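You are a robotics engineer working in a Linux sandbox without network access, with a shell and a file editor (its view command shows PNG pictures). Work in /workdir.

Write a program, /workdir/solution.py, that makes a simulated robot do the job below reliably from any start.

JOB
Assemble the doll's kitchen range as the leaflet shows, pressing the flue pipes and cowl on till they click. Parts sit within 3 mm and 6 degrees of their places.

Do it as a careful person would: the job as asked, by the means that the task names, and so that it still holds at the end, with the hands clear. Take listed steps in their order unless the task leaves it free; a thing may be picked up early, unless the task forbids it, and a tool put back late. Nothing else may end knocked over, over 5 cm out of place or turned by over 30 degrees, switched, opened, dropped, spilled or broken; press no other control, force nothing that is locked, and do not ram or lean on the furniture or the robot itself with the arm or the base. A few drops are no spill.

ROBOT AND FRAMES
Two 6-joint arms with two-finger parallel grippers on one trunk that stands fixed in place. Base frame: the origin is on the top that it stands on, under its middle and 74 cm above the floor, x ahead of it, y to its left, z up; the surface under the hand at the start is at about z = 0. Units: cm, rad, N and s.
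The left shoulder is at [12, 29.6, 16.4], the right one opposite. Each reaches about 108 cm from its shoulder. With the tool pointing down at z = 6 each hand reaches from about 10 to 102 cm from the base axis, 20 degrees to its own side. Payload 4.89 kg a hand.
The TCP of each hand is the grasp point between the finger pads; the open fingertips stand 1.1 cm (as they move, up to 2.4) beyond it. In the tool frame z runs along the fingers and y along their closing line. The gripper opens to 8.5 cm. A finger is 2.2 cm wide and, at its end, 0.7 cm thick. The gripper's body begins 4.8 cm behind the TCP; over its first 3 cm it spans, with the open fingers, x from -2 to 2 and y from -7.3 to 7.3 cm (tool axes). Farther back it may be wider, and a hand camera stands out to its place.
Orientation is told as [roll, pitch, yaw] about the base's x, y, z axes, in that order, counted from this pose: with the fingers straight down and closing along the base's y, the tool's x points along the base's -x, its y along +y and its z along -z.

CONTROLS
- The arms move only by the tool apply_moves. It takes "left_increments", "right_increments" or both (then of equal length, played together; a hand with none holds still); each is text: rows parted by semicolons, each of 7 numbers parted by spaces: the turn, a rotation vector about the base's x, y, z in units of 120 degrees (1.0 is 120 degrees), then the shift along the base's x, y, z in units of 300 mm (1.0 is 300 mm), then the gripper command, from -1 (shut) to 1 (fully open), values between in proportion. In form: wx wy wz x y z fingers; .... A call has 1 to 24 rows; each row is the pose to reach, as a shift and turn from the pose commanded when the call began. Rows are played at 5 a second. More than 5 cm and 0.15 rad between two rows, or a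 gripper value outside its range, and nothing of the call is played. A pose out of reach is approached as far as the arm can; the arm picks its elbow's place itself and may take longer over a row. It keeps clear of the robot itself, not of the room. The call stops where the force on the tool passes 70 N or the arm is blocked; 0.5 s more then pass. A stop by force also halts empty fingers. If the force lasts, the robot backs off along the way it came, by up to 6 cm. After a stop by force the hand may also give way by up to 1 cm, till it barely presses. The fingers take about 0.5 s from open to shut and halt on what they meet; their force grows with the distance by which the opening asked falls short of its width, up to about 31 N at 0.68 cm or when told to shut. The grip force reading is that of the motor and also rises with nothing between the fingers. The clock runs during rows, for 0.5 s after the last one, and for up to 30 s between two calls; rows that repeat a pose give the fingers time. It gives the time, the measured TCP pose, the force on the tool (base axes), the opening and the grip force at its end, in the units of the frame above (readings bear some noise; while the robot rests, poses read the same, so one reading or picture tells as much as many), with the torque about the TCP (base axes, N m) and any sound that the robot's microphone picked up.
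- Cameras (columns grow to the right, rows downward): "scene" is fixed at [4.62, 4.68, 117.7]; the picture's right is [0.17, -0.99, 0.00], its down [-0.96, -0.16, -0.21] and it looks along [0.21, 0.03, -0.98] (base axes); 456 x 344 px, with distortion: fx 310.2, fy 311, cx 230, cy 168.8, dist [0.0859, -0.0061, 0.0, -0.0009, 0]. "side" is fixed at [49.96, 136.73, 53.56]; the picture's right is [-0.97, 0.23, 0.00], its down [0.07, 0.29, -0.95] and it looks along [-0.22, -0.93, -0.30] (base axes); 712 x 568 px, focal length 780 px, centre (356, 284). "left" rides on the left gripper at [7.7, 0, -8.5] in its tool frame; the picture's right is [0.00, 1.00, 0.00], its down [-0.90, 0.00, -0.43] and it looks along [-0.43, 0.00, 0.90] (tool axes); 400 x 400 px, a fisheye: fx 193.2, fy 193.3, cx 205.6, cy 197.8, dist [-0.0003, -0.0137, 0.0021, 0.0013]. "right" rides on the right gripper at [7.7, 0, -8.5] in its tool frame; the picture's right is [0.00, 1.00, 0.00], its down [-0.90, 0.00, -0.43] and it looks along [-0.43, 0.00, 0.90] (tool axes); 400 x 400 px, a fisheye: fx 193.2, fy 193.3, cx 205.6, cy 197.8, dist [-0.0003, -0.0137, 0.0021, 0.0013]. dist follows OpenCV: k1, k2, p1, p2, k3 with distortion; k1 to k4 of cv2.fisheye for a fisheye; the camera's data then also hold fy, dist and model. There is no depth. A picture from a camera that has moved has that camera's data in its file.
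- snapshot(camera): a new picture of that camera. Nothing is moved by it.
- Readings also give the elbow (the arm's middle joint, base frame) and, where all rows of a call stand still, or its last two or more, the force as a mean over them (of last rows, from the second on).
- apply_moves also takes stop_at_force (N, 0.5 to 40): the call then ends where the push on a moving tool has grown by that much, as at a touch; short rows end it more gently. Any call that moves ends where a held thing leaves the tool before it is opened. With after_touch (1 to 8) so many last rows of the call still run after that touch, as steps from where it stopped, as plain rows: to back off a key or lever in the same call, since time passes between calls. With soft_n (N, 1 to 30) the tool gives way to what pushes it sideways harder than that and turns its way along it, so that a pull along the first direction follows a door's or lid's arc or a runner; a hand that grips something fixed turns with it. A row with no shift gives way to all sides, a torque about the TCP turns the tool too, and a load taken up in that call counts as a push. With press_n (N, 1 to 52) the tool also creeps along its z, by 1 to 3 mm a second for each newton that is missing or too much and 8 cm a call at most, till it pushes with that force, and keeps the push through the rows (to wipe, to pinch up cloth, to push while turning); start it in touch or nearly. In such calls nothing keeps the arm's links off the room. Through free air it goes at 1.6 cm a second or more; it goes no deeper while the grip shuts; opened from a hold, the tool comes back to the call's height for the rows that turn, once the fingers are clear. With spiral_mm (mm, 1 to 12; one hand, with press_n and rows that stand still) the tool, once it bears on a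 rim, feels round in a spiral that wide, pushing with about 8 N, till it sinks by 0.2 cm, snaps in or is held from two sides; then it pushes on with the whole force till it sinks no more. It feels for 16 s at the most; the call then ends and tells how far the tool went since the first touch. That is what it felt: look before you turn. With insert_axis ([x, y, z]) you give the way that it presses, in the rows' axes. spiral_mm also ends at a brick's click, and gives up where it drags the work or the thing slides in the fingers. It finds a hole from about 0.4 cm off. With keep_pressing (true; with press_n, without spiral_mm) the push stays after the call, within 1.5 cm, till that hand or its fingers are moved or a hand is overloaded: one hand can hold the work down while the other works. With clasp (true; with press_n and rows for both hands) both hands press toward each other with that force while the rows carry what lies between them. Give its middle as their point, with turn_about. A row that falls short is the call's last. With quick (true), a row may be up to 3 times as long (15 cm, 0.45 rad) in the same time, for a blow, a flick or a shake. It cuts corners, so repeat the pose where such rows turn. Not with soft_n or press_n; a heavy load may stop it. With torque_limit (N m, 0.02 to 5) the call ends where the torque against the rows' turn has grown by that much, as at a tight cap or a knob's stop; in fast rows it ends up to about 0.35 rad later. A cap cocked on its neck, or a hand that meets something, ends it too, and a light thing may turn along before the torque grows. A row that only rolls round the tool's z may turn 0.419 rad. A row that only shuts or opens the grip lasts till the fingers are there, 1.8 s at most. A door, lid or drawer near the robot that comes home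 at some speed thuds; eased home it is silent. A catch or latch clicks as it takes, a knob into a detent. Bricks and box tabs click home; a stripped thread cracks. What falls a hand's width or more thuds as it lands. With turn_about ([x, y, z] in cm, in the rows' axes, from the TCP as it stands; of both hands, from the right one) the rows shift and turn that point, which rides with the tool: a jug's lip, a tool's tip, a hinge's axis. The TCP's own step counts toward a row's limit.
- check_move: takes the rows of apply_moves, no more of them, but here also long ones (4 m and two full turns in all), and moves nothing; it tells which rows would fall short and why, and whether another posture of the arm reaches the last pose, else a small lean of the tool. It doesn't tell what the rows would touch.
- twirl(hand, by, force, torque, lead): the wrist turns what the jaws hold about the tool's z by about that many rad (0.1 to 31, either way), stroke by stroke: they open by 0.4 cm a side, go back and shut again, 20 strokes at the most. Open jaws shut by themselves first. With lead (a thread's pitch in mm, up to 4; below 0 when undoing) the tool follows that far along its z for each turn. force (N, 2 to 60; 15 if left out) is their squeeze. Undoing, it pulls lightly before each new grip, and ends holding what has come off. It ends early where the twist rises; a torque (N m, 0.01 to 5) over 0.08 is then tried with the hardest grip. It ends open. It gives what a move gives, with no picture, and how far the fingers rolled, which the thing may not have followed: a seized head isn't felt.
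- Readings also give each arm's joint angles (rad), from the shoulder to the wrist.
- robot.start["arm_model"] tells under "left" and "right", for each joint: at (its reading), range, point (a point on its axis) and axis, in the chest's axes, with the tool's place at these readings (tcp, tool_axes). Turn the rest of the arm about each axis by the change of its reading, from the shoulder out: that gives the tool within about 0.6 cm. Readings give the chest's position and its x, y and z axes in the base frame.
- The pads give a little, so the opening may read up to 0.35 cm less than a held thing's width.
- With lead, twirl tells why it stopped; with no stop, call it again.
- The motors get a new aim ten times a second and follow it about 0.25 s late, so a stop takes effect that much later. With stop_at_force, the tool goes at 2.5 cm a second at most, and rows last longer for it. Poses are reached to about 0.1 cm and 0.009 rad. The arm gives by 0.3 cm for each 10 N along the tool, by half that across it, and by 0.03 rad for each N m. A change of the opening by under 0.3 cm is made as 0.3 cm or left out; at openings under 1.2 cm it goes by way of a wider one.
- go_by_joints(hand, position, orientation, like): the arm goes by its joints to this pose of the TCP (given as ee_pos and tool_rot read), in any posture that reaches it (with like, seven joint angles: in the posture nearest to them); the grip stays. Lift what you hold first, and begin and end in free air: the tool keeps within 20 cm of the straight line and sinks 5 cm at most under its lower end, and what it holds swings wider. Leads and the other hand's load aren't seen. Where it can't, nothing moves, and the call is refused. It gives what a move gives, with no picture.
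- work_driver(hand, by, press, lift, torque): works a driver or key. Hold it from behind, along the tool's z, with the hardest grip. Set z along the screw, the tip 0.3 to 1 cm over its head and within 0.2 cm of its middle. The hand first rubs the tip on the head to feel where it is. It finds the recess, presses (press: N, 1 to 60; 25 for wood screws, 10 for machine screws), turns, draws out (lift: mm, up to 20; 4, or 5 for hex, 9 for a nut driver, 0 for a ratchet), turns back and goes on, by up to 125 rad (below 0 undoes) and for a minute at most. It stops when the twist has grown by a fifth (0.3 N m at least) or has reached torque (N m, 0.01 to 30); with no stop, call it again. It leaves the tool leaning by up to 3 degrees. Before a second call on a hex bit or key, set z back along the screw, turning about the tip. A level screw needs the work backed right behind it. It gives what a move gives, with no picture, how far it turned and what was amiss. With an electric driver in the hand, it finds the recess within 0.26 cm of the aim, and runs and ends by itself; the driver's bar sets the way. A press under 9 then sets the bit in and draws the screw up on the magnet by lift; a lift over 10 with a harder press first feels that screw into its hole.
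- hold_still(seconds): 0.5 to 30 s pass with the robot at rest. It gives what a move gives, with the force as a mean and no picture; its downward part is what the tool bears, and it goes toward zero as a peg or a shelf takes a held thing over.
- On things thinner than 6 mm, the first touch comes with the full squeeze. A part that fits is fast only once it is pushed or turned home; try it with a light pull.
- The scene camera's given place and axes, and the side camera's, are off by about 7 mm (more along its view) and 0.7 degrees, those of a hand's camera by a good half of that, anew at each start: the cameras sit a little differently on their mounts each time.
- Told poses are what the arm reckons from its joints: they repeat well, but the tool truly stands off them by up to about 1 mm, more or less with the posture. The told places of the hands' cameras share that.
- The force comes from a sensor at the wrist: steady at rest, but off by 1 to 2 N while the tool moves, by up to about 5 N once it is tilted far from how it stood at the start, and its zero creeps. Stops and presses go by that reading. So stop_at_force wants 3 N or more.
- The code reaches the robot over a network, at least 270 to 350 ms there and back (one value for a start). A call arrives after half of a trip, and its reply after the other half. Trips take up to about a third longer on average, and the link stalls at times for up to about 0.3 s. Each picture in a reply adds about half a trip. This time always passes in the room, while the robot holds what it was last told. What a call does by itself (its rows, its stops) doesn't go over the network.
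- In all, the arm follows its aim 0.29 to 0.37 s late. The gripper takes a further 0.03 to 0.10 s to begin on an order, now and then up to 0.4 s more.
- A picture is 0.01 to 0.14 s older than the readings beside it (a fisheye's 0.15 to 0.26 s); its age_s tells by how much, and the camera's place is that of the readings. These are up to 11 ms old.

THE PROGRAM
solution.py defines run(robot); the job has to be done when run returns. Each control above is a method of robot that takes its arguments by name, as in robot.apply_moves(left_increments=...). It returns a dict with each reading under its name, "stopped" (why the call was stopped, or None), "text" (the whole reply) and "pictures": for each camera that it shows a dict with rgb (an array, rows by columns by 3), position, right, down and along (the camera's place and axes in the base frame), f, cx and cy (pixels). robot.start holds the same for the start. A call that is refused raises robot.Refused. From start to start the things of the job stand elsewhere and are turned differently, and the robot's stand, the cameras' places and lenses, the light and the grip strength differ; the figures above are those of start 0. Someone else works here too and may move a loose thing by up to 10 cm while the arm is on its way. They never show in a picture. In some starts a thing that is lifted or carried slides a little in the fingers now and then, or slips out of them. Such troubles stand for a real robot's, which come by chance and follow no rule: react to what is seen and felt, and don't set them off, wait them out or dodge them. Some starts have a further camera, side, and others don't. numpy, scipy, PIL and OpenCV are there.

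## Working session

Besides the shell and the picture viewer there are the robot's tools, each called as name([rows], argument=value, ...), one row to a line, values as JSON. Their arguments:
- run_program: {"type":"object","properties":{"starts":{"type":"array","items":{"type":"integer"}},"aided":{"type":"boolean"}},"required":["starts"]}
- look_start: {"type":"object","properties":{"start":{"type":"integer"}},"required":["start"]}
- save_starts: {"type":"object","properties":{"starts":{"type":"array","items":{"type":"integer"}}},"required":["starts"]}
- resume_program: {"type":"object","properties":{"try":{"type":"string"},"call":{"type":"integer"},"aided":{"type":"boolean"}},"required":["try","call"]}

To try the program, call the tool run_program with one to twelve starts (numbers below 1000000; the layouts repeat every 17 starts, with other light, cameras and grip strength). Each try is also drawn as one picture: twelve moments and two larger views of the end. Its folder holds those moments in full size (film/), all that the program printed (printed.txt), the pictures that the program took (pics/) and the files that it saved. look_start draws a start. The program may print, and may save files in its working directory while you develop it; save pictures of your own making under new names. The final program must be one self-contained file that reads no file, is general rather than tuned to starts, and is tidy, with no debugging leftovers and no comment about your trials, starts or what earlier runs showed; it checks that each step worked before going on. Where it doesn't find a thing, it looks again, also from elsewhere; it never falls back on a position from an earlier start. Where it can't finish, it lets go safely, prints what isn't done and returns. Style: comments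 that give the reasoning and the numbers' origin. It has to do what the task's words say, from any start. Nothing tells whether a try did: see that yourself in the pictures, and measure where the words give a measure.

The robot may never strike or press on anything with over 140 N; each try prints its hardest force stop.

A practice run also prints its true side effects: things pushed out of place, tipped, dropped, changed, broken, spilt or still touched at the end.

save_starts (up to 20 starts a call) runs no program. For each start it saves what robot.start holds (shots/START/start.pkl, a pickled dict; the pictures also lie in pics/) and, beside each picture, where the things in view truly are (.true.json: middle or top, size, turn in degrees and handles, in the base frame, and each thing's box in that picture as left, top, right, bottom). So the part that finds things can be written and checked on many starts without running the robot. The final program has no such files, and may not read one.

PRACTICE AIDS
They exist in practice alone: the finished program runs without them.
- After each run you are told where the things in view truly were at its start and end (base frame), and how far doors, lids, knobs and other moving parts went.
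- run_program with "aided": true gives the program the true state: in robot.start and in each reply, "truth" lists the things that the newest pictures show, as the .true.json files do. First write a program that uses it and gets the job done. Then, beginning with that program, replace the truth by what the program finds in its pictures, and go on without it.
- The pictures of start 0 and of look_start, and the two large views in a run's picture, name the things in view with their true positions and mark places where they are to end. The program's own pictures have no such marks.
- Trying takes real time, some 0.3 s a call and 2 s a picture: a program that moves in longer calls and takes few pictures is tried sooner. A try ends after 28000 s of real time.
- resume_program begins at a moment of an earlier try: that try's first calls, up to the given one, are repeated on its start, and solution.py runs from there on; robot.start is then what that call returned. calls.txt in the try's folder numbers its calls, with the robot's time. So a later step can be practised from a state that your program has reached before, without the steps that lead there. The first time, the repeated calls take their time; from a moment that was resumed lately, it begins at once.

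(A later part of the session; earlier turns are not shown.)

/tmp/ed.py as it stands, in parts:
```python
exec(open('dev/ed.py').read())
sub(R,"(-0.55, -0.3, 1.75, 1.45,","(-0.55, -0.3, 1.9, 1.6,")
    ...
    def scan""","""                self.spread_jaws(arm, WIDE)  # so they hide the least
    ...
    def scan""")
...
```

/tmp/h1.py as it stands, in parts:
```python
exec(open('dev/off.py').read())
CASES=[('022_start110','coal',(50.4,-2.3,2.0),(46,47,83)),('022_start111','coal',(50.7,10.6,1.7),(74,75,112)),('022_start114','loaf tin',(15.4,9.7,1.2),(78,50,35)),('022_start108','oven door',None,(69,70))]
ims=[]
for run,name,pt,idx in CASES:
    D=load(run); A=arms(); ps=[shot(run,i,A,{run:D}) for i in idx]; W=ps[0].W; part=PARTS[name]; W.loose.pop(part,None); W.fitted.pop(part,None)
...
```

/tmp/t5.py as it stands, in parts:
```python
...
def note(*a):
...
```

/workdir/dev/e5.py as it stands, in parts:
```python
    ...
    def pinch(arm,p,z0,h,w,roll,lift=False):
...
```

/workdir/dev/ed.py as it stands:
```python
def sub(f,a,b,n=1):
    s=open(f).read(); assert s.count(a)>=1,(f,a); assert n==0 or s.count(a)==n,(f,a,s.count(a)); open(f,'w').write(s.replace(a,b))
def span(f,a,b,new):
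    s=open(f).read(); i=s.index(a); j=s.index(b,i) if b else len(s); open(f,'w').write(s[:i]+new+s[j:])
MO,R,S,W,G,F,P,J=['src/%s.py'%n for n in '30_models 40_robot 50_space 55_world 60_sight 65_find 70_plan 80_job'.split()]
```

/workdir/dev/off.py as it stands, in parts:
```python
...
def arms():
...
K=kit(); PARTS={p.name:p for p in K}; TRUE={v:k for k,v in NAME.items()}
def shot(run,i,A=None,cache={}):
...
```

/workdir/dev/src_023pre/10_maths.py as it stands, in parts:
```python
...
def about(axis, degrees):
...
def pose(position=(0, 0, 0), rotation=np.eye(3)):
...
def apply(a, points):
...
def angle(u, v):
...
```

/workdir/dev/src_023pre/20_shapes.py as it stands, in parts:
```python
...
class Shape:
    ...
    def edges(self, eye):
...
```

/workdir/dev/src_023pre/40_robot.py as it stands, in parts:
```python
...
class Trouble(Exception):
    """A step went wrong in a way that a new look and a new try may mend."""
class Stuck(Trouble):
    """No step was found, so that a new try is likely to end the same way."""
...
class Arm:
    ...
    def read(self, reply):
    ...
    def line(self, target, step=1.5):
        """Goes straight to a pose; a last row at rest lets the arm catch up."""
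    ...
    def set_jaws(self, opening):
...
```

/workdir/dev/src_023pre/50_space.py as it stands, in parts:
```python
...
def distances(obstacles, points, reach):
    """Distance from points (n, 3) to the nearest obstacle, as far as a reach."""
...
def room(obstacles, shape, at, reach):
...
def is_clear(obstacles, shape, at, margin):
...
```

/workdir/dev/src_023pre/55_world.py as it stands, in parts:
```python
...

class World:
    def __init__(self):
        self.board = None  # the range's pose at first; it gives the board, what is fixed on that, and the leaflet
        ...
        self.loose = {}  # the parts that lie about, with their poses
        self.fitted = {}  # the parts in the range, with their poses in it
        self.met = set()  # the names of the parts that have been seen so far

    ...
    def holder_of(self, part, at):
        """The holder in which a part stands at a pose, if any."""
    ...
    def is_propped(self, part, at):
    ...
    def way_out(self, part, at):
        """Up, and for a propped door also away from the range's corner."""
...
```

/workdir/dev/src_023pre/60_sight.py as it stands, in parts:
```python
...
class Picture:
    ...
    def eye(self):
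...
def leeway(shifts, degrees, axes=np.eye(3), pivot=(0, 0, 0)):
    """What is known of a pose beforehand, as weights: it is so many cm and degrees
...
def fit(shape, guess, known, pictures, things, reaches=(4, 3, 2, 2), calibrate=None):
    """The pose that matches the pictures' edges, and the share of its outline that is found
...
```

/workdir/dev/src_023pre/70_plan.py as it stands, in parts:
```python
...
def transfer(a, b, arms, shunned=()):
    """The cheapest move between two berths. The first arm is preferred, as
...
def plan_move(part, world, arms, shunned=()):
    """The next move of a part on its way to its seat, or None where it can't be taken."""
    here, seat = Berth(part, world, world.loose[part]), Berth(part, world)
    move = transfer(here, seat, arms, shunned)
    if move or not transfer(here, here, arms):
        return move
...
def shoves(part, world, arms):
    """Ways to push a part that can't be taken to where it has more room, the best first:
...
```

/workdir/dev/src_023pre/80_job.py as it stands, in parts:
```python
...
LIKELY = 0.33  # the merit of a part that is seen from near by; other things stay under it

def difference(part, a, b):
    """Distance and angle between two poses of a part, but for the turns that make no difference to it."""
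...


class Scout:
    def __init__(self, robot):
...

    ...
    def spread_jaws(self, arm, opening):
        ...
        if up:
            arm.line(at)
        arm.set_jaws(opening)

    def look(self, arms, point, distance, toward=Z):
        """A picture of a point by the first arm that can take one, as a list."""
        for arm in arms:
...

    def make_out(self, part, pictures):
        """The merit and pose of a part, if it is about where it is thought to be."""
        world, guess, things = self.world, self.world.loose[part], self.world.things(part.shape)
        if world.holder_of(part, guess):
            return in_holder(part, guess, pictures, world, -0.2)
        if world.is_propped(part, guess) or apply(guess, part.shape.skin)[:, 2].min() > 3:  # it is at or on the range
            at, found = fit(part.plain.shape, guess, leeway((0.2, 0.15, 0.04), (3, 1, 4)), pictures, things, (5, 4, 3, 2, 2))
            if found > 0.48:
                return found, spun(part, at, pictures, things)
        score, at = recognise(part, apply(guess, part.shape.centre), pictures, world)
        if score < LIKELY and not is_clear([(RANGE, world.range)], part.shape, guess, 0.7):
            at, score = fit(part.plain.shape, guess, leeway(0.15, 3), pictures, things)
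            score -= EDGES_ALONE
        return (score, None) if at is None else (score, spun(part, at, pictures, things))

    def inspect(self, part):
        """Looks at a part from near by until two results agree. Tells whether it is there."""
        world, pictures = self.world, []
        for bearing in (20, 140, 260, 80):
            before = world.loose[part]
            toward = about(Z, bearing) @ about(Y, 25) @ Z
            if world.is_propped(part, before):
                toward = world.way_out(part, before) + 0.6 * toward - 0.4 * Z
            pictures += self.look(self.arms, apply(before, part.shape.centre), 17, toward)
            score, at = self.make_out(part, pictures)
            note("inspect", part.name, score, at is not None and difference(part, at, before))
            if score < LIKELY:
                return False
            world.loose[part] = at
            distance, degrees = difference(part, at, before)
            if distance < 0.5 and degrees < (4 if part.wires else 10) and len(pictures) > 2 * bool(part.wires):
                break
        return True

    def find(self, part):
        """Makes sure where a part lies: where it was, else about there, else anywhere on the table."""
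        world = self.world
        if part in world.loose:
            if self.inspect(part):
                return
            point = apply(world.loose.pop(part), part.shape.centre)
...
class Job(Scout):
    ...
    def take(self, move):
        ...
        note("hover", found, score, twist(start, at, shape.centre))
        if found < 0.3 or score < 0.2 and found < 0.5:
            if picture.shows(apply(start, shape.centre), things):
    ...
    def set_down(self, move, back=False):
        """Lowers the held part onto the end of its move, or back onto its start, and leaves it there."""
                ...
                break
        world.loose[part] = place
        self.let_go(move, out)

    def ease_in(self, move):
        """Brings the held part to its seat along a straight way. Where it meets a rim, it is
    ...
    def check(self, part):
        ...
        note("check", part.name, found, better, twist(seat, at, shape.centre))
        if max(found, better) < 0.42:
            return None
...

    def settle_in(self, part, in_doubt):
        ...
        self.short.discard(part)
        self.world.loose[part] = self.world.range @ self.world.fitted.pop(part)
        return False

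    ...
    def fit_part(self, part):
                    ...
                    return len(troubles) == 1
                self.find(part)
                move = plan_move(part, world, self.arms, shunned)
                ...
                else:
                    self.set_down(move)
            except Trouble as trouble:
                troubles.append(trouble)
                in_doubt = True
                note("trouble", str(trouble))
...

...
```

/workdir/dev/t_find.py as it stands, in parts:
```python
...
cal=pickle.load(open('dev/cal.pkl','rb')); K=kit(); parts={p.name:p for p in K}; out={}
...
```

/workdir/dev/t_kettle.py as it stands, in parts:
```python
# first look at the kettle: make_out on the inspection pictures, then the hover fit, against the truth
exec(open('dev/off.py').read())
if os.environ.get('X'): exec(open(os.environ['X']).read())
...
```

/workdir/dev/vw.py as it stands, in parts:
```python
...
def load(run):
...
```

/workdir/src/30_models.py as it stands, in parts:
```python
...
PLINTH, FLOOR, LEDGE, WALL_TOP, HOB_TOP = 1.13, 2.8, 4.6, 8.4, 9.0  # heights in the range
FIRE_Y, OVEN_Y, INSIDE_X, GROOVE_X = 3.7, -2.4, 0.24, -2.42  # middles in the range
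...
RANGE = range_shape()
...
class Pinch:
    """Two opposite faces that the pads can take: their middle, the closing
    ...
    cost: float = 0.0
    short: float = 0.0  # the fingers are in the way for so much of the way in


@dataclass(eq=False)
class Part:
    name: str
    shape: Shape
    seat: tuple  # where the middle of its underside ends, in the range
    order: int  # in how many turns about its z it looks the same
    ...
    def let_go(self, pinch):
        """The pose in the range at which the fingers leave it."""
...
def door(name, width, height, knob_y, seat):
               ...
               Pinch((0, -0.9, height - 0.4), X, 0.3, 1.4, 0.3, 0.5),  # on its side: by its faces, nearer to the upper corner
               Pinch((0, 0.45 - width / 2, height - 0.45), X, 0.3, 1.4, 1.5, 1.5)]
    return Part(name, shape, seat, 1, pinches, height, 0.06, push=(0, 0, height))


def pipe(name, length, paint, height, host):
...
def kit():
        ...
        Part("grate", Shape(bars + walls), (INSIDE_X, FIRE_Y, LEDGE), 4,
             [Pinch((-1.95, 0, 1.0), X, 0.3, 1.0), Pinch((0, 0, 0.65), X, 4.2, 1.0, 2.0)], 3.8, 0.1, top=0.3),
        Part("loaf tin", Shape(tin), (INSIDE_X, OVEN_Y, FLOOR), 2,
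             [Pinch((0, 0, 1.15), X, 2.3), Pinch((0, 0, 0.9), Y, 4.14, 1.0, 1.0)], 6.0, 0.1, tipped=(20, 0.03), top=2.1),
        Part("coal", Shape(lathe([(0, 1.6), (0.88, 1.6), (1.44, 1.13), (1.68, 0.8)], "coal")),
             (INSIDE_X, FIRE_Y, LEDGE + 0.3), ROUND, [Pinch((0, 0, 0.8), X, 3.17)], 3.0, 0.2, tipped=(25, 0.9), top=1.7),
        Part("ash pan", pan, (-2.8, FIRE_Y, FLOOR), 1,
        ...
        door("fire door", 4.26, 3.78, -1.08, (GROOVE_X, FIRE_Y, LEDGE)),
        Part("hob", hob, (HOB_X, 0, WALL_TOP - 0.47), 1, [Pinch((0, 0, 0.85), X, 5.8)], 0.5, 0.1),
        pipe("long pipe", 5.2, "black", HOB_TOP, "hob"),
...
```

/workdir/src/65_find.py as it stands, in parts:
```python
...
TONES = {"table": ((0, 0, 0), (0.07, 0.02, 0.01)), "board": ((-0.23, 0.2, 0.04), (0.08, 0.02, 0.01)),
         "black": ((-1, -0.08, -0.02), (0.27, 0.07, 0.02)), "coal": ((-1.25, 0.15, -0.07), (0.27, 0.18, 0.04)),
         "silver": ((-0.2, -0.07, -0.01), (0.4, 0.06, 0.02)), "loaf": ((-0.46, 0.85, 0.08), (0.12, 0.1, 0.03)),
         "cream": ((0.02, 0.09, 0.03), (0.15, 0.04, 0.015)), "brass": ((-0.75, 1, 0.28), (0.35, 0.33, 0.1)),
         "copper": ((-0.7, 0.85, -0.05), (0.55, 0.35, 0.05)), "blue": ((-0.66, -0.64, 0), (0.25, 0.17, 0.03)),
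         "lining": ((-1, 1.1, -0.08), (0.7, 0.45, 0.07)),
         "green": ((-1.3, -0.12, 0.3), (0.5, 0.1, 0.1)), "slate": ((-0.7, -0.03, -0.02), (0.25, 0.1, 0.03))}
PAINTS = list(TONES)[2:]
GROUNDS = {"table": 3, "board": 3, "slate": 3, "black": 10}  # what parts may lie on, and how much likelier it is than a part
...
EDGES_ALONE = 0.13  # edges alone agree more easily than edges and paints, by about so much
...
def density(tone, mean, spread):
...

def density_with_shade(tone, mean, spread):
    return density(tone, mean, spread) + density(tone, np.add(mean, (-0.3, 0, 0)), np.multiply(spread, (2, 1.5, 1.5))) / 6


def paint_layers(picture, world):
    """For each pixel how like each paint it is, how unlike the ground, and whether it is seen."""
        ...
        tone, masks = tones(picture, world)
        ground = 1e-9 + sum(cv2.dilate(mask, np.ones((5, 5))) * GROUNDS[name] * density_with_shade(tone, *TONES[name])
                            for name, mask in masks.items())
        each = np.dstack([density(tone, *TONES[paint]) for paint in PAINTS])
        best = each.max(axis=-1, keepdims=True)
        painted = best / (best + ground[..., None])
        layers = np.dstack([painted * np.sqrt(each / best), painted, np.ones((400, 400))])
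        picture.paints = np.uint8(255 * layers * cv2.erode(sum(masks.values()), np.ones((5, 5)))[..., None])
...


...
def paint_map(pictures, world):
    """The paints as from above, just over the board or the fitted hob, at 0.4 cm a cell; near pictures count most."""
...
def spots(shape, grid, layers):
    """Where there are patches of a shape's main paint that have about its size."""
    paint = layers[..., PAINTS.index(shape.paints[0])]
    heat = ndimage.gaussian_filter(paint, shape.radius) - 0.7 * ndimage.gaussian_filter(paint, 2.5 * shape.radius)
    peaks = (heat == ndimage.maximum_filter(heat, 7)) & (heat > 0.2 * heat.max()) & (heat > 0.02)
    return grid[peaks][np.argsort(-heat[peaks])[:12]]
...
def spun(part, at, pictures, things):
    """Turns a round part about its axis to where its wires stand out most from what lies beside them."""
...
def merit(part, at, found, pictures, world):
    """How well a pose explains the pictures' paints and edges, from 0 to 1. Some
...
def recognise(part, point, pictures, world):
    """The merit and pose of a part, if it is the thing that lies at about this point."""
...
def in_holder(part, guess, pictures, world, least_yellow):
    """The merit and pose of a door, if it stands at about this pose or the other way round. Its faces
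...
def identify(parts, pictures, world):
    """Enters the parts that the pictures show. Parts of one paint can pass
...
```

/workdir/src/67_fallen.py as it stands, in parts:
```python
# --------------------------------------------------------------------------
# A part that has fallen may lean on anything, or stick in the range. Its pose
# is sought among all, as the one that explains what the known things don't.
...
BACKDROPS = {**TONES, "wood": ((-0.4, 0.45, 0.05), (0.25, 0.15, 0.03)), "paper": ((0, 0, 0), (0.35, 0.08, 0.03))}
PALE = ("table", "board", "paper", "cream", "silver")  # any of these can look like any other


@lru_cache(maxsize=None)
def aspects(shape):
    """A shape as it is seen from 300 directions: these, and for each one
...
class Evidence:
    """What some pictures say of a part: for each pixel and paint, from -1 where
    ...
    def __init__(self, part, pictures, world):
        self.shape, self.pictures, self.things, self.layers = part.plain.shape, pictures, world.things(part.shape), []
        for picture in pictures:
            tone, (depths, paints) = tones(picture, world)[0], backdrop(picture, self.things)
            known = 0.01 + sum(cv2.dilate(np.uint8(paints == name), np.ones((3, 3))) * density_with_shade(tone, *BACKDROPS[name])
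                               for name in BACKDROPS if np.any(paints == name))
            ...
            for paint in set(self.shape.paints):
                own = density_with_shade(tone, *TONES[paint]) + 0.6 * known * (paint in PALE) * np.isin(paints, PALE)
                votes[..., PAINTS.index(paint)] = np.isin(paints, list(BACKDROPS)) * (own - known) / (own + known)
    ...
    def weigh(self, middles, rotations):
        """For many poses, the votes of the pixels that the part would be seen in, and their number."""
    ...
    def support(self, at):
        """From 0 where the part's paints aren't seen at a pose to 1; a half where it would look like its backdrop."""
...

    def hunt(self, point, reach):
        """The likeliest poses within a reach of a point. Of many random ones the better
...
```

```bash
cd /workdir; cat > /tmp/e1.py <<'E'
exec(open('dev/ed.py').read())
L='src/67_fallen.py'
sub(F,'"slate": ((-0.7, -0.03, -0.02), (0.25, 0.1, 0.03))','"slate": ((-0.72, -0.15, -0.03), (0.22, 0.05, 0.02))')
span(F,'def density_with_shade','def paint_layers','')
sub(F,'''        ground = 1e-9 + sum(cv2.dilate(mask, np.ones((5, 5))) * GROUNDS[name] * density_with_shade(tone, *TONES[name])
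                            for name, mask in masks.items())
''','''        ground = 1e-9
        for name, mask in masks.items():
            mean, spread = TONES[name]
            shadow = density(tone, np.add(mean, (-0.3, 0, 0)), np.multiply(spread, (2, 1.5, 1.5)))
            ground = ground + cv2.dilate(mask, np.ones((5, 5))) * GROUNDS[name] * (density(tone, mean, spread) + shadow / 6)
''')
sub(L,'''@lru_cache(maxsize=None)
def aspects''','''def likeness(tone, paint):
    """Upright faces and the range's inside get about two thirds of the light, or far less."""
    mean, spread = BACKDROPS[paint]
    return density(tone, mean, spread) + density(tone, np.add(mean, (-0.45, 0, 0)), np.hypot(spread, (0.45, 0.04, 0.012)))


@lru_cache(maxsize=None)
def aspects''')
sub(L,'density_with_shade(tone, *BACKDROPS[name])','likeness(tone, name)')
sub(L,'density_with_shade(tone, *TONES[paint])','likeness(tone, paint)')
E
./py /tmp/e1.py; sed -i "s/('022_start108','oven door',None,(69,70))/('022_start108','oven door',None,(69,70)),('020_start80','grate',None,(29,30))/" /tmp/h1.py; sed -i 's/^for run,name,pt,idx in CASES:/for run,name,pt,idx in CASES[2:]:/' /tmp/h1.py; ./py /tmp/h1.py
```

```text
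['look<scan<find<fit_part', 'look<scan<find<fit_part', 'look<find<fit_part<assemble']
time 1.1185064315795898 0.09214234352111816 0.4932725429534912
022_start114 [15.387  9.813  0.751] [-0.024 -0.205 -0.979] found 0.70 sup 0.85 tot 1201 room -0.48 [ 0.601 35.019]
022_start114 [15.549 10.063  0.869] [ 0.303  0.278 -0.912] found 0.62 sup 0.87 tot 1220 room -0.53 [ 0.734 14.172]
022_start114 [15.321  9.99   0.644] [-0.266  0.009 -0.964] found 0.57 sup 0.85 tot 1227 room -0.77 [ 2.482 34.034]
022_start114 [15.395  9.795  0.811] [-0.008 -0.214 -0.977] found 0.69 sup 0.84 tot 1174 room -0.45 [ 1.601 10.309]
022_start114 [15.318 10.041  0.444] [-0.266 -0.019 -0.964] found 0.55 sup 0.83 tot 1125 room -0.96 [ 0.904 49.47 ]
['look<check<settle_in<fit_part', 'look<check<settle_in<fit_part']
time 0.7610373497009277 0.12198472023010254 0.33831167221069336
022_start108 [22.336  4.539 10.643] [ 0.132 -0.565  0.814] found 0.70 sup 0.84 tot 9116 room -0.05 [ 0.32  14.007]
022_start108 [23.303  4.553 10.486] [ 0.129 -0.573  0.809] found 0.72 sup 0.85 tot 8796 room -0.04 [0.585 4.341]
022_start108 [22.624  4.665  9.944] [ 0.2   -0.629  0.751] found 0.44 sup 0.78 tot 7005 room -0.14 [0.136 9.348]
022_start108 [23.297  4.554 10.498] [ 0.129 -0.572  0.81 ] found 0.69 sup 0.85 tot 8842 room -0.05 [0.187 8.684]
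022_start108 [23.561  5.239 10.421] [-0.157  0.61  -0.777] found 0.51 sup 0.80 tot 7722 room -0.05 [0.497 8.425]
022_start108 [22.335  4.442 10.914] [-0.08   0.54  -0.838] found 0.63 sup 0.81 tot 8700 room -0.06 [ 0.293 12.88 ]
022_start108 [23.729  4.963 10.061] [-0.143  0.565 -0.812] found 0.64 sup 0.82 tot 7663 room -0.16 [0.772 6.591]
022_start108 [23.011  4.882  9.758] [-0.194 -0.474 -0.859] found 0.32 sup 0.76 tot 6013 room -0.17 [0.167 8.105]
['look<check<settle_in<fit_part', 'look<check<settle_in<fit_part']
time 0.6842501163482666 0.1934950351715088 0.31162071228027344
020_start80 [26.758  0.782  8.438] [ 0.997 -0.07   0.028] found 0.47 sup 0.76 tot 2916 room -0.00 [1.026 7.743]
020_start80 [27.141  0.871  7.884] [-1.     0.031 -0.004] found 0.64 sup 0.82 tot 3157 room -0.15 [0.33  4.044]
020_start80 [26.968  0.741  8.171] [-0.993 -0.112 -0.03 ] found 0.51 sup 0.76 tot 2821 room -0.20 [ 0.427 10.524]
020_start80 [26.833  0.528  8.593] [-0.996  0.081 -0.048] found 0.49 sup 0.70 tot 2196 room -0.18 [1.034 5.719]
020_start80 [27.033  0.774  8.175] [ 0.996 -0.086 -0.002] found 0.51 sup 0.76 tot 2629 room -0.20 [0.217 5.837]
020_start80 [26.916  0.813  8.125] [ 0.997 -0.078  0.019] found 0.54 sup 0.76 tot 2659 room -0.20 [ 1.015 13.596]
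```

View /tmp/a.png

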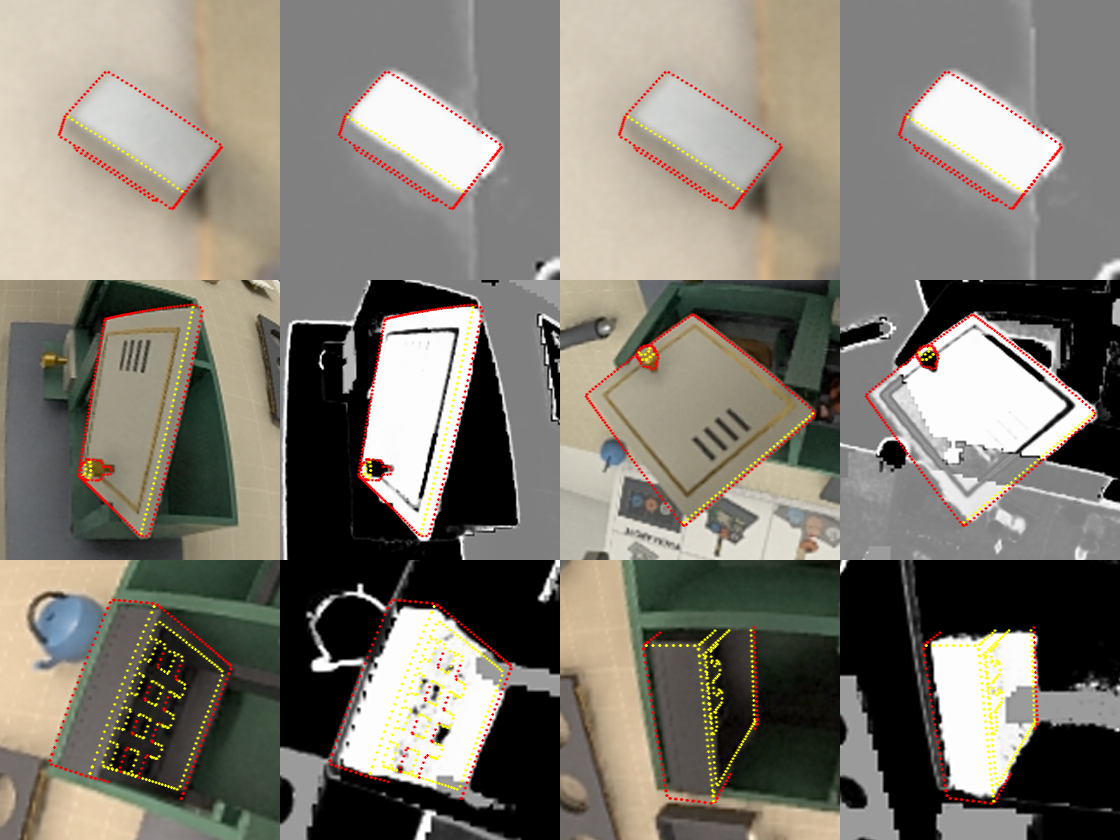

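```bash
cd /workdir; cat runs/02[12]_*/log.txt | grep " inspect " | sed -E 's/.* inspect //; s/ \(.*//; s/ False//' | awk '{s=$NF; $NF=""; a[$0]=a[$0]" "s} END{for(k in a) print k":"a[k]}' | while IFS=: read k v; do echo "$k: $(echo $v | tr ' ' '\n' | sort -n | awk '{a[NR]=$1} END{print NR, a[1],a[2],a[3],"p10",a[int(NR*.1)+1],"p25",a[int(NR*.25)+1],"med",a[int(NR/2)+1]}')"; done
cat > /tmp/h3.py <<'E'
exec(open('dev/off.py').read())
from multiprocessing import Pool
def work(run):
    D=load(run); A=arms(); out=[]
    idx=[i for i,d in enumerate(D) if 'check' in d['tag']]
    groups=[]
    for i in idx:
        if groups and groups[-1][-1]==i-1 and len(groups[-1])<2: groups[-1].append(i)
        else: groups.append([i])
    seen=set()
    for g in groups[::-1]:
        ps=[shot(run,i,A,{run:D}) for i in g]; W=ps[0].W
        part=list(W.fitted)[-1]
        if part in seen or len({p.d['hand'] for p in ps})>1: continue
        seen.add(part)
        seat=W.range@W.fitted[part]
        E=Evidence(part,ps,W); at,f=fit(E.shape,seat,leeway((0.12, 0.12, 0.04), (0.2, 0.2, 2)),ps,E.things)
        out.append((part.name,'true',f,E.support(at),run))
        k=K.index(part)
        if k+1<len(K):
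            q=K[k+1]; seat=W.range@pose(q.seat)
            E=Evidence(q,ps,W); at,f=fit(E.shape,seat,leeway(.3,6),ps,E.things,(6,4,3,2,2)); out.append((q.name,'false',f,E.support(at),run))
            best=(0,0)
            for h in E.hunt(apply(seat,q.shape.centre),4)[:25:6]:
                at,f=fit(E.shape,h,leeway(.3,8),ps,E.things,(8,6,4,3,2,2))
                if np.linalg.norm(apply(at,q.shape.centre)-apply(seat,q.shape.centre))<6 and room(E.things,E.shape,at,1)>-.3: best=max(best,(f,E.support(at)),key=np.prod)
            out.append((q.name,'hunt',*best,run))
    return out
R=sum(Pool(os.cpu_count()).map(work,[d[14:] for d in sorted(glob.glob('/workdir/runs/022_*'))]),[])
for p in K:
    for kind in ('true','false','hunt'):
        v=sorted([(r[2],r[3]) for r in R if r[:2]==(p.name,kind)],key=np.prod,reverse=kind!='true')
        print('%-10s %-5s'%(p.name,kind),' '.join('%.2f*%.2f'%x for x in v[:5]))
E
nproc; time ./py /tmp/h3.py
```

```text
lid : 23 0.16 0.46 0.47 p10 0.47 p25 0.50 med 0.54
fire door : 53 0.00 0.53 0.58 p10 0.75 p25 0.81 med 0.89
ash pan : 35 0.11 0.57 0.58 p10 0.59 p25 0.62 med 0.66
coal : 128 0.00 0.00 0.00 p10 0.57 p25 0.63 med 0.67
oven door : 30 0.31 0.52 0.55 p10 0.58 p25 0.65 med 0.71
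grate : 36 0.21 0.22 0.55 p10 0.57 p25 0.68 med 0.72
kettle : 79 0.32 0.48 0.48 p10 0.49 p25 0.51 med 0.59
brass pipe : 41 0.49 0.49 0.49 p10 0.52 p25 0.57 med 0.64
cover : 26 0.00 0.38 0.49 p10 0.49 p25 0.69 med 0.76
long pipe : 44 0.00 0.00 0.02 p10 0.53 p25 0.66 med 0.73
pot : 109 0.00 0.00 0.44 p10 0.52 p25 0.58 med 0.64
cowl : 26 0.00 0.74 0.76 p10 0.76 p25 0.78 med 0.80
loaf tin : 48 -0.02 0.00 0.21 p10 0.37 p25 0.51 med 0.57
hob : 26 0.38 0.46 0.49 p10 0.49 p25 0.54 med 0.59
2
grate      true  0.54*0.64 0.55*0.70 0.57*0.73 0.58*0.76 0.64*0.73
grate      false 
grate      hunt  
loaf tin   true  0.48*0.76 0.51*0.83 0.63*0.80 0.66*0.78 0.68*0.77
loaf tin   false 0.59*0.05 0.47*0.04 0.47*0.04 0.44*0.03 0.45*0.03
loaf tin   hunt  0.00*0.00 0.00*0.00 0.00*0.00 0.00*0.00 0.00*0.00
coal       true  0.33*0.67 0.50*0.58 0.50*0.58 0.49*0.61 0.44*0.68
coal       false 0.35*0.21 0.32*0.21 0.44*0.13 0.28*0.18 0.23*0.22
coal       hunt  0.00*0.00 0.00*0.00 0.00*0.00 0.00*0.00 0.00*0.00
ash pan    true  0.72*0.94 0.81*0.87 0.78*0.90 0.79*0.93 0.82*0.90
ash pan    false 0.40*0.07 0.34*0.06 0.27*0.04 0.34*0.03 0.32*0.03
ash pan    hunt  0.00*0.00 0.00*0.00 0.00*0.00 0.00*0.00 0.00*0.00
oven door  true  0.47*0.07 0.70*0.96 0.72*0.95 0.73*0.98 0.82*0.89
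oven door  false 0.29*0.06 0.39*0.04 0.44*0.03 0.43*0.03 0.42*0.03
oven door  hunt  0.00*0.00 0.00*0.00 0.00*0.00 0.00*0.00 0.00*0.00
fire door  true  0.67*0.87 0.71*0.90 0.71*0.90 0.75*0.86 0.80*0.81
fire door  false 0.40*0.06 0.44*0.03 0.52*0.02 0.43*0.03 0.46*0.02
fire door  hunt  0.73*0.55 0.68*0.45 0.61*0.50 0.62*0.49 0.50*0.58
hob        true  0.76*0.85 0.78*0.86 0.79*0.85 0.82*0.83 0.79*0.87
hob        false 0.27*0.10 0.41*0.06 0.27*0.06 0.27*0.05 0.29*0.04
hob        hunt  0.00*0.00 0.00*0.00 0.00*0.00 0.00*0.00 0.00*0.00
long pipe  true  0.68*0.70 0.72*0.72 0.74*0.72 0.75*0.72 0.78*0.72
long pipe  false 0.30*0.22 0.30*0.19 0.28*0.20 0.26*0.19 0.25*0.18
long pipe  hunt  0.43*0.51 0.38*0.50 0.38*0.48 0.35*0.51 0.31*0.48
brass pipe true  0.81*0.86 0.83*0.88 0.83*0.88 0.84*0.88 0.88*0.85
brass pipe false 0.33*0.15 0.37*0.13 0.28*0.14 0.27*0.13 0.28*0.13
brass pipe hunt  0.00*0.00 0.00*0.00 0.00*0.00 0.00*0.00 0.00*0.00
cowl       true  0.86*0.78 0.87*0.78 0.94*0.75 0.93*0.76 0.95*0.75
cowl       false 0.36*0.12 0.31*0.12 0.33*0.09 0.27*0.11 0.32*0.09
cowl       hunt  0.42*0.49 0.41*0.47 0.40*0.48 0.40*0.47 0.36*0.49
pot        true  0.51*0.93 0.63*0.95 0.68*0.93 0.70*0.93 0.70*0.95
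pot        false 0.36*0.16 0.33*0.14 0.29*0.16 0.31*0.15 0.27*0.15
pot        hunt  0.63*0.53 0.59*0.52 0.29*0.63 0.00*0.00 0.00*0.00
cover      true  0.87*0.48 0.83*0.55 0.83*0.58 0.90*0.55 0.88*0.56
cover      false 0.84*0.33 0.86*0.30 0.71*0.32 0.78*0.29 0.79*0.26
cover      hunt  0.40*0.59 0.35*0.63 0.35*0.60 0.35*0.57 0.33*0.55
kettle     true  0.54*0.96 0.61*0.97 0.64*0.94 0.64*0.93 0.66*0.93
kettle     false 0.31*0.05 0.24*0.05 0.26*0.04 0.28*0.04 0.29*0.03
kettle     hunt  0.34*0.74 0.32*0.28 0.18*0.46 0.16*0.07 0.40*0.00
lid        true  0.66*0.50 0.68*0.52 0.72*0.51 0.74*0.52 0.74*0.52
lid        false 0.69*0.38 0.68*0.36 0.66*0.37 0.72*0.33 0.64*0.37
lid        hunt  0.59*0.94 0.54*0.68 0.43*0.66 0.34*0.65 0.36*0.59
real	2m34.888s
user	4m11.286s
sys	0m15.311s
```

```bash
cd /workdir; cat > /tmp/e1.py <<'E'
exec(open('dev/ed.py').read())
L='src/67_fallen.py'
sub(L,'''PALE = ("table", "board", "paper", "cream", "silver")  # any of these can look like any other
''','''PALE = ("table", "board", "paper", "cream", "silver")  # any of these can look like any other
SUPPORTED = 0.43  # a little under the support of a part that looks just like its backdrop
''')
span(L,'    def hunt(self, point, reach):',None,'''    def merit(self, at, found):
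        """How much a pose explains by paints and edges. A part has to touch something, and can't be in it."""
        touches = -0.35 < room(self.things, self.shape, at, 0.5) < 0.25
        return found * (2 * self.support(at) - 1) * (1 if touches else 0.7)

    def climb(self, point, height):
        """The likeliest poses over about a point, up to a height. Of many random ones the
        better are kept, and each is moved by ever smaller random steps where that helps it."""
        random = np.random.default_rng(0)

        def jumped(middles, rotations, shift, degrees):
            spins = Rotation.from_rotvec(random.normal(0, np.radians(degrees), middles.shape)).as_matrix()
            return middles + random.normal(0, shift, middles.shape), spins @ rotations

        middles, rotations = jumped(point * (1, 1, 0) + np.linspace(Z, height * Z, 8000), np.eye(3), (2.5, 2.5, 0), 120)
        scores = self.weigh(middles, rotations)[0]
        for size, kept in zip(np.geomspace(1, 0.08, 18), np.geomspace(300, 30, 18).astype(int)):
            best = np.argsort(-scores)[:kept]
            steps = np.tile([0] + [size] * 5 + [size / 2] * 4, kept)[:, None]
            middles, rotations = jumped(middles[best].repeat(10, axis=0), rotations[best].repeat(10, axis=0), 0.6 * steps, 25 * steps)
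            scores = self.weigh(middles, rotations)[0]
            best = 10 * np.arange(kept) + scores.reshape(kept, 10).argmax(axis=1)
            middles, rotations, scores = middles[best], rotations[best], scores[best]
        return [pose(middles[i] - rotations[i] @ self.shape.centre, rotations[i]) for i in np.argsort(-scores)]

    def hunt(self, point, height):
        """The merit, the share of the outline that is found and the pose, for the best of eight that differ."""
        guesses = []
        for guess in self.climb(point, height):
            if len(guesses) < 8 and all(np.any(np.greater(difference(self.part, guess, other), (0.6, 20))) for other in guesses):
                guesses.append(guess)
        fits = [fit(self.shape, guess, leeway(0.3, 8), self.pictures, self.things, (8, 6, 4, 3, 2, 2)) for guess in guesses]
        return max(((self.merit(at, found), found, at) for at, found in fits), key=lambda result: result[0])
''')
sub(L,'''        self.shape, self.pictures, self.things, self.layers = part.plain.shape, pictures, world.things(part.shape), []
''','''        self.part, self.shape, self.things = part.plain, part.plain.shape, world.things(part.shape)
        self.pictures, self.layers = pictures, []
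''')
# difference() moves to the world's file
s=open(J).read(); i=s.index('def difference('); j=s.index('class Scout'); d=s[i:j]; open(J,'w').write(s[:i]+s[j:])
sub(W,'class World:',d+'class World:')
sub(W,'''        self.met = set()''','''        self.awry = set()  # those of the loose parts that lean on something after a fall
        self.met = set()''')
sub(F,'''    """Where there are patches of a shape's main paint that have about its size."""
    paint = layers[..., PAINTS.index(shape.paints[0])]
    heat = ndimage.gaussian_filter(paint, shape.radius) - 0.7 * ndimage.gaussian_filter(paint, 2.5 * shape.radius)
''','''    """Where there are patches of a shape's main paint that have about its size. The tin has two."""
    paint = sum(layers[..., PAINTS.index(name)] for name in ({*shape.paints} if "loaf" in shape.paints else shape.paints[:1]))
    heat = ndimage.gaussian_filter(paint, shape.radius) - 0.7 * ndimage.gaussian_filter(paint, 2.5 * shape.radius)
''')
sub(J,'''            arm.line(at)
        arm.set_jaws(opening)
''','''            arm.line(at)
        arm.set_jaws(opening)
        if arm.width > opening + 0.2:
            raise Trouble("the fingers have shut on something")
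''')
span(J,'    def make_out(self, part, pictures):','# --------------------------------------------------------------------------\n# The job.','''    def make_out(self, part, pictures):
        """The merit and pose of a part, if it is about where it is thought to be."""
        world, guess, things = self.world, self.world.loose[part], self.world.things(part.shape)
        if world.holder_of(part, guess):
            return in_holder(part, guess, pictures, world, -0.2)
        if world.is_propped(part, guess) or apply(guess, part.shape.skin)[:, 2].min() > 3:  # it is at or on the range
            at, found = fit(part.plain.shape, guess, leeway((0.2, 0.15, 0.04), (3, 1, 4)), pictures, things, (5, 4, 3, 2, 2))
            if found > 0.48 and Evidence(part, pictures, world).support(at) > SUPPORTED:
                return found, at
        score, at = recognise(part, apply(guess, part.shape.centre), pictures, world)
        if score < LIKELY and not is_clear([(RANGE, world.range)], part.shape, guess, 0.7):
            at, found = fit(part.plain.shape, guess, leeway(0.15, 3), pictures, things)
            score = (found - EDGES_ALONE) * (Evidence(part, pictures, world).support(at) > SUPPORTED)
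        return score, at

    def make_out_fallen(self, part, pictures):
        """The same for a part that may lie anyhow. A usual pose stands unless another is clearly better."""
        world, evidence = self.world, Evidence(part, pictures, self.world)
        point, (score, at) = apply(world.loose[part], part.shape.centre), self.make_out(part, pictures)
        usual = evidence.merit(*fit(evidence.shape, at, leeway(0.02, 0.5), pictures, evidence.things, (2, 2))) if score > LIKELY else 0
        near_range = distances([(RANGE, world.range)], point[None], 5)[0] < 4
        better, found, other = evidence.hunt(point, HOB_TOP + 4 if near_range else 4)
        note("hunt", part.name, score, usual, better, found, apply(other, part.shape.centre), other[:3, 2])
        if better < max(0.25, usual + 0.08) or score > LIKELY and np.all(np.less(difference(part.plain, at, other), (0.3, 10))):
            return score, at
        world.awry.add(part)
        return max(found, LIKELY), other

    def inspect(self, part, wary):
        """Looks at a part from near by until two results agree. Tells whether it is there."""
        world, pictures = self.world, []
        for bearing in (20, 140, 260, 80):
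            before = world.loose[part]
            toward = about(Z, bearing) @ about(Y, 25) @ Z
            if world.is_propped(part, before):
                toward = world.way_out(part, before) + 0.6 * toward - 0.4 * Z
            pictures += self.look(self.arms, apply(before, part.shape.centre), 17, toward)
            if wary and bearing == 20:
                continue
            score, at = (self.make_out_fallen if wary and pictures else self.make_out)(part, pictures)
            note("inspect", part.name, score, at is not None and difference(part, at, before))
            if score < LIKELY and (not wary or bearing != 140):
                return False
            if score >= LIKELY:
                world.loose[part] = at = spun(part, at, pictures, world.things(part.shape))
                distance, degrees = difference(part, at, before)
                if distance < 0.5 and degrees < (4 if part.wires else 10) and len(pictures) > 2 * bool(part.wires):
                    break
        return True

    def find(self, part, wary):
        """Makes sure where a part lies: where it was, else about there, else anywhere on the table.
        Where it isn't known by its shape, the patches of its paint and the range are looked at."""
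        world = self.world
        if part in world.loose:
            if self.inspect(part, wary):
                return
            point = apply(world.loose.pop(part), part.shape.centre)
            identify([part], self.look(self.arms, point, 24) + self.look(self.arms, point, 24, (0.5, 0.3, 1)), world)
            note("search near", part.name, part in world.loose)
            if part in world.loose and self.inspect(part, True):
                return
        world.loose.pop(part, None)
        pictures = [picture for arm in list(self.arms) for picture in self.scan(arm)]
        world.loose = {p: at for p, at in world.loose.items() if world.holder_of(p, at)}
        identify([p for p in self.parts if p not in world.fitted and p not in world.loose], pictures, world)
        note("search all", [p.name for p in self.parts if p not in world.fitted and p not in world.loose])
        if part in world.loose and self.inspect(part, True):
            return
        leads = spots(part.shape, *paint_map(pictures, world))
        others = [(other.shape, at) for other, at in world.loose.items() if other is not part]
        for point in [*leads[distances(others, leads, 2) > 1.2][:4], *apply(world.range, [(0, y, LEDGE + 2) for y in (FIRE_Y, OVEN_Y)])]:
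            world.loose[part] = pose(point - part.shape.centre)
            note("lead", point)
            if self.inspect(part, True):
                return
        del world.loose[part]
        raise Stuck(f"the {part.name} was not found")


''')
sub(J,'self.find(part)','self.find(part, in_doubt or part in world.awry)')
sub(J,'''        if found < 0.3 or score < 0.2 and found < 0.5:''','''        if found < 0.3 or score < 0.2 and found < 0.5 and Evidence(part, [picture], world).support(at) < 0.6:''')
sub(J,'''        world.loose[part] = place
        self.let_go(move, out)''','''        world.loose[part] = place
        if not back:
            world.awry.discard(part)
        self.let_go(move, out)''')
sub(J,'''        if max(found, better) < 0.42:''','''        if max(found, better) < 0.42 or Evidence(part, pictures, world).support(at) < SUPPORTED:''')
sub(J,'''        world.loose[part] = self.world.range @''' if False else '''                else:
                    self.set_down(move)
''','''                else:
                    self.set_down(move)
                    in_doubt = False
''')
sub(P,'''    move = transfer(here, seat, arms, shunned)
''','''    move = None if part in world.awry else transfer(here, seat, arms, shunned)  # else it may be mistaken for its back
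''')
# spare pinches
sub(MO,'''    short: float = 0.0  # the fingers are in the way for so much of the way in

''','''    short: float = 0.0  # the fingers are in the way for so much of the way in


def spare(point, axis, width):
    """A pinch that only serves to get a fallen part out of where it is."""
    return Pinch(point, axis, width, 1.0, 5.0, np.inf)

''')
sub(MO,'''               Pinch((0, 0.45 - width / 2, height - 0.45), X, 0.3, 1.4, 1.5, 1.5)]
''','''               Pinch((0, 0.45 - width / 2, height - 0.45), X, 0.3, 1.4, 1.5, 1.5)]
    pinches += [spare((0, y * (width / 2 - 0.5), height / 2 + z * (height / 2 - 0.5)), X, 0.3)
                for y, z in ((1, 1), (1, 0), (1, -1), (0, -1), (-1, -1))]
''')
sub(MO,'''Pinch((0, 0, 0.65), X, 4.2, 1.0, 2.0)], 3.8''','''Pinch((0, 0, 0.65), X, 4.2, 1.0, 2.0), spare((1.7, 0, 0.65), Z, 1.3)], 3.8''')
sub(MO,'''Pinch((0, 0, 0.9), Y, 4.14, 1.0, 1.0)], 6.0''','''Pinch((0, 0, 0.9), Y, 4.14, 1.0, 1.0), spare((0, 1.2, 0.95), X, 2.3), spare((0, 0, 1), Z, 2)],
             6.0''')
sub(MO,'''[Pinch((0, 0, 0.8), X, 3.17)], 3.0''','''[Pinch((0, 0, 0.8), X, 3.17), spare((0.4, 0, 0.84), Z, 1.68)],
             3.0''')
sub(MO,'''[Pinch((0, 0, 0.85), X, 5.8)], 0.5''','''[Pinch((0, 0, 0.85), X, 5.8), *(spare((0, y, 0.85), X, 5.8) for y in (-4, 4))], 0.5''')
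E
./py /tmp/e1.py; grep -n "short" src/70_plan.py src/30_models.py; cat dev/t_plan.py dev/t_find.py
```

```text
src/70_plan.py:67:        possible = degrees < 62 if self.at is not None else (degrees < 50) & (grasp.pinch.short < self.part.travel)
src/70_plan.py:82:            out, travel = self.world.range[:3, :3] @ self.part.out, self.part.travel - grasp.pinch.short + self.part.lead
src/30_models.py:72:    short: float = 0.0  # the fingers are in the way for so much of the way in
src/30_models.py:114:        return shifted(at, np.add(self.seat, height * Z + pinch.short * np.array(self.out)))
src/30_models.py:187:             [Pinch((0, 0, 1.0), Y, 3.44, short=2.0), *(Pinch((x, 0, 0.9), Y, 3.44, 0.9, 0.5, 5.1) for x in (2.2, 3.8)),
exec(open('dev/off.py').read())
cal=pickle.load(open('dev/cal.pkl','rb')); K=kit()
only=[a for a in sys.argv[1:] if not a.isdigit()]; nums=[a for a in sys.argv[1:] if a.isdigit()]
for run in [r for r in RUNS if r[9:] in nums or not nums]:
    A=arms(); W=World(); W.range=cal[run,'at']; L=pickle.load(open(f'dev/loose/loose{run[9:]}.pkl','rb')); W.loose={p:L[p.name] for p in K}
    for a in A.values(): a.aim=a.parked; a.joints=np.array(a.PARKED[a.name])
    order=[A['left'],A['right']]; o=[]
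    for p in K:
        t=time.process_time(); s=p.name[:6]+':'
        while not only or p.name in only:
            m=plan_move(p,W,order)
            if m is None:
                sh=next(shoves(p,W,order),None)
                if sh is None or s.count('SHOVE')>2: s+='!!NONE'; break
                s+='SHOVE%s %d '%(sh[2][:2].round(1),angle(sh[1][:3,2],-Z)); W.loose[p]=W.laid(p.shape,W.loose[p][:3,:3],apply(W.loose[p],p.shape.centre)+sh[2]*.9); continue
            order=[m.arm,m.arm.other]; g=m.grasp
            s+='%s%d/%d/%d c%.1f%s'%(m.arm.name[0].upper(),[x is g.pinch for x in p.pinches].index(True),angle((m.start@g.tool)[:3,2],-Z),angle((m.end@g.tool)[:3,2],-Z),g.cost,'' if m.final else ' >> ')
            W.loose[p]=W.range@m.end
            if m.final: break
        dt=time.process_time()-t
        if not only or p.name in only: o.append(s+(' (%ds)'%dt if dt>5 else ''))
        del W.loose[p]; W.fitted[p]=pose(p.seat)
    print('L%d'%(int(run[9:][0:][len('start'):] if run[9:].startswith('start') else run[9:])%17),' | '.join(o),flush=True)
exec(open('dev/off.py').read())
cal=pickle.load(open('dev/cal.pkl','rb')); K=kit(); parts={p.name:p for p in K}; out={}
for run in [r for r in RUNS if r[9:] in sys.argv[1:] or len(sys.argv)<2]:
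    A=arms(); P=pics(run,A,('survey',)); W=World(); t0=time.process_time()
    W.board=W.range=cal[run,'at']
    for h,a in A.items(): a.mount=cal[run,h]
    identify(K,P,W); tr={NAME[k]:v for k,v in P[-1].d['truth'].items() if k in NAME}; o=[]
    for p in K:
        c=np.array(tr[p.name]['centre']); at=W.loose.get(p)
        if at is None: o.append('MISSING '+p.name); continue
        d=np.linalg.norm((apply(at,p.shape.centre)-c)[:2]); t=angle(at[:3,2],Z)-tr[p.name]['tilt']
        if d>(1.0 if p.name=='kettle' else .45) or abs(t)>12 or p.name=='fire door' and at[2,1]>0: o.append('%s d%.1f t%d'%(p.name,d,t))
    print(run[9:],'%.0fs'%(time.process_time()-t0),' | '.join(o),flush=True)
    pickle.dump({p.name:at for p,at in W.loose.items()},open(f'dev/loose/loose{run[9:]}.pkl','wb'))
```

```bash
cd /workdir; ./py - <<'E'
exec(open('dev/ed.py').read())
sub(MO,'return Pinch(point, axis, width, 1.0, 5.0, np.inf)','return Pinch(point, axis, width, cost=5, short=10)')
sub('dev/t_plan.py',"W.range=cal[run,'at']","W.board=W.range=cal[run,'at']")
E
cp -r dev/loose /tmp/loose_old; (timeout 560 ./py dev/t_find.py > /tmp/find.txt 2>&1 &) ; cat > /tmp/h4.py <<'E'
exec(open('dev/off.py').read())
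DEBUG=True
CASES=[('022_start110','coal',(50.4,-2.3,2.0),(46,47,83)),('022_start111','coal',(50.7,10.6,1.7),(74,75,112)),('022_start114','loaf tin',(15.4,9.7,1.2),(78,50,35)),('022_start108','oven door',None,(69,70)),('020_start80','grate',None,(29,30))]
for run,name,pt,idx in CASES:
    D=load(run); A=arms(); ps=[shot(run,i,A,{run:D}) for i in idx]; W=ps[0].W; part=PARTS[name]; W.loose.pop(part,None); W.fitted.pop(part,None)
    if pt:
        S=[shot(run,i,A,{run:D}) for i in range(len(D)-14,len(D))]
        identify([part],S,W); print('identify',part in W.loose and (apply(W.loose[part],part.shape.centre),W.loose[part][:3,2]))
    if part not in W.loose: W.loose[part]=W.range@pose(part.seat) if pt is None else pose(pt)
    j=Job.__new__(Job); j.world=W; j.arms=list(A.values())
    for a in j.arms: a.aim=a.parked; a.joints=np.array(a.PARKED[a.name])
    t=time.time(); s,at=j.make_out_fallen(part,ps); print(run,s,apply(at,part.shape.centre),at[:3,2],part in W.awry,time.time()-t); W.loose[part]=at
    for k in range(4):
        t=time.time(); m=plan_move(part,W,j.arms)
        if m is None: print('  NONE',next(shoves(part,W,j.arms),(0,0,None))[2],time.time()-t); break
        g=m.grasp; print('  move',m.arm.name,g.pinch.point,g.pinch.axis,g.cost,angle((m.start@g.tool)[:3,2],-Z),angle((m.end@g.tool)[:3,2],-Z),m.final,m.end[:3,2],time.time()-t)
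        W.awry.discard(part); W.loose[part]=W.range@m.end
        if m.final: break
E
./py /tmp/h4.py
```

```text
identify (array([50.186, -2.197,  2.19 ]), array([-0.66 ,  0.241,  0.712]))
hunt coal 0.6484518816568101 0.7637347785743496 0.7928617120377394 0.9289126360372458 [50.431 -2.356  1.815] [-0.043 -0.357 -0.933]
022_start110 0.6484518816568101 [50.203 -1.998  2.274] [-0.501  0.469  0.727] False 3.2772700786590576
  move left (0, 0, 0.8) [1. 0. 0.] 1.0 43.35255147001451 25.000000000000036 True [-0.423 -0.     0.906] 2.560628652572632
identify (array([51.101, 10.591,  1.474]), array([ 0.842, -0.104, -0.53 ]))
hunt coal 0.4442909306303771 0.5283047167317094 0.6403231140929708 0.843290350177333 [50.44  10.623  1.811] [-0.803  0.077  0.591]
022_start111 0.843290350177333 [50.44  10.623  1.811] [-0.803  0.077  0.591] True 2.908716917037964
  move left (0, 0, 0.8) [1. 0. 0.] 0.6 53.76524198793958 0.0 False [-0. -0.  1.] 2.7051007747650146
  move left (0, 0, 0.8) [1. 0. 0.] 1.0 0.0 24.999999999999943 True [-0.423  0.     0.906] 0.47704529762268066
identify (array([15.443,  9.711,  1.088]), array([ 0.045, -0.018, -0.999]))
hunt loaf tin 0.4837322938910677 0.43495748899752784 0.34290471986065224 0.7020376469955593 [15.386  9.81   0.761] [-0.022 -0.206 -0.978]
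022_start114 0.4837322938910677 [15.366  9.834  1.058] [ 0.019 -0.156 -0.988] False 3.226147174835205
  move right (0, 0, 1.15) [1. 0. 0.] 1.3 51.23511623567448 45.00000000000311 False [-1.    -0.001  0.   ] 11.294308423995972
  move left (0, 0, 1.15) [1. 0. 0.] 0.0 14.999999999999922 24.999999999999357 False [ 0.001 -0.766  0.643] 9.542027473449707
  move left (0, 0, 1.15) [1. 0. 0.] 1.3 34.99999999999998 24.814216904592225 True [-0.342 -0.     0.94 ] 0.635322093963623
hunt oven door 0.2530333089966424 0 0.4864076789961755 0.718849980287566 [22.346  4.552 10.624] [ 0.132 -0.565  0.814]
022_start108 0.718849980287566 [22.346  4.552 10.624] [ 0.132 -0.565  0.814] True 3.190696954727173
  move left (0, 0, 5.26) [1. 0. 0.] 0.0 26.5812681455924 35.53134776280436 False [ 0.003 -1.    -0.   ] 2.6636769771575928
  move left (0, 0, 5.26) [1. 0. 0.] 0.0 61.97567932639525 30.000000000000004 True [0. 0. 1.] 0.14197230339050293
hunt grate 0.0 0 0.4451853882834776 0.6409595040996653 [27.278  0.919  7.589] [ 0.999  0.037 -0.006]
020_start80 0.6409595040996653 [27.278  0.919  7.589] [ 0.999  0.037 -0.006] True 3.4120023250579834
  NONE None 46.45352363586426
```

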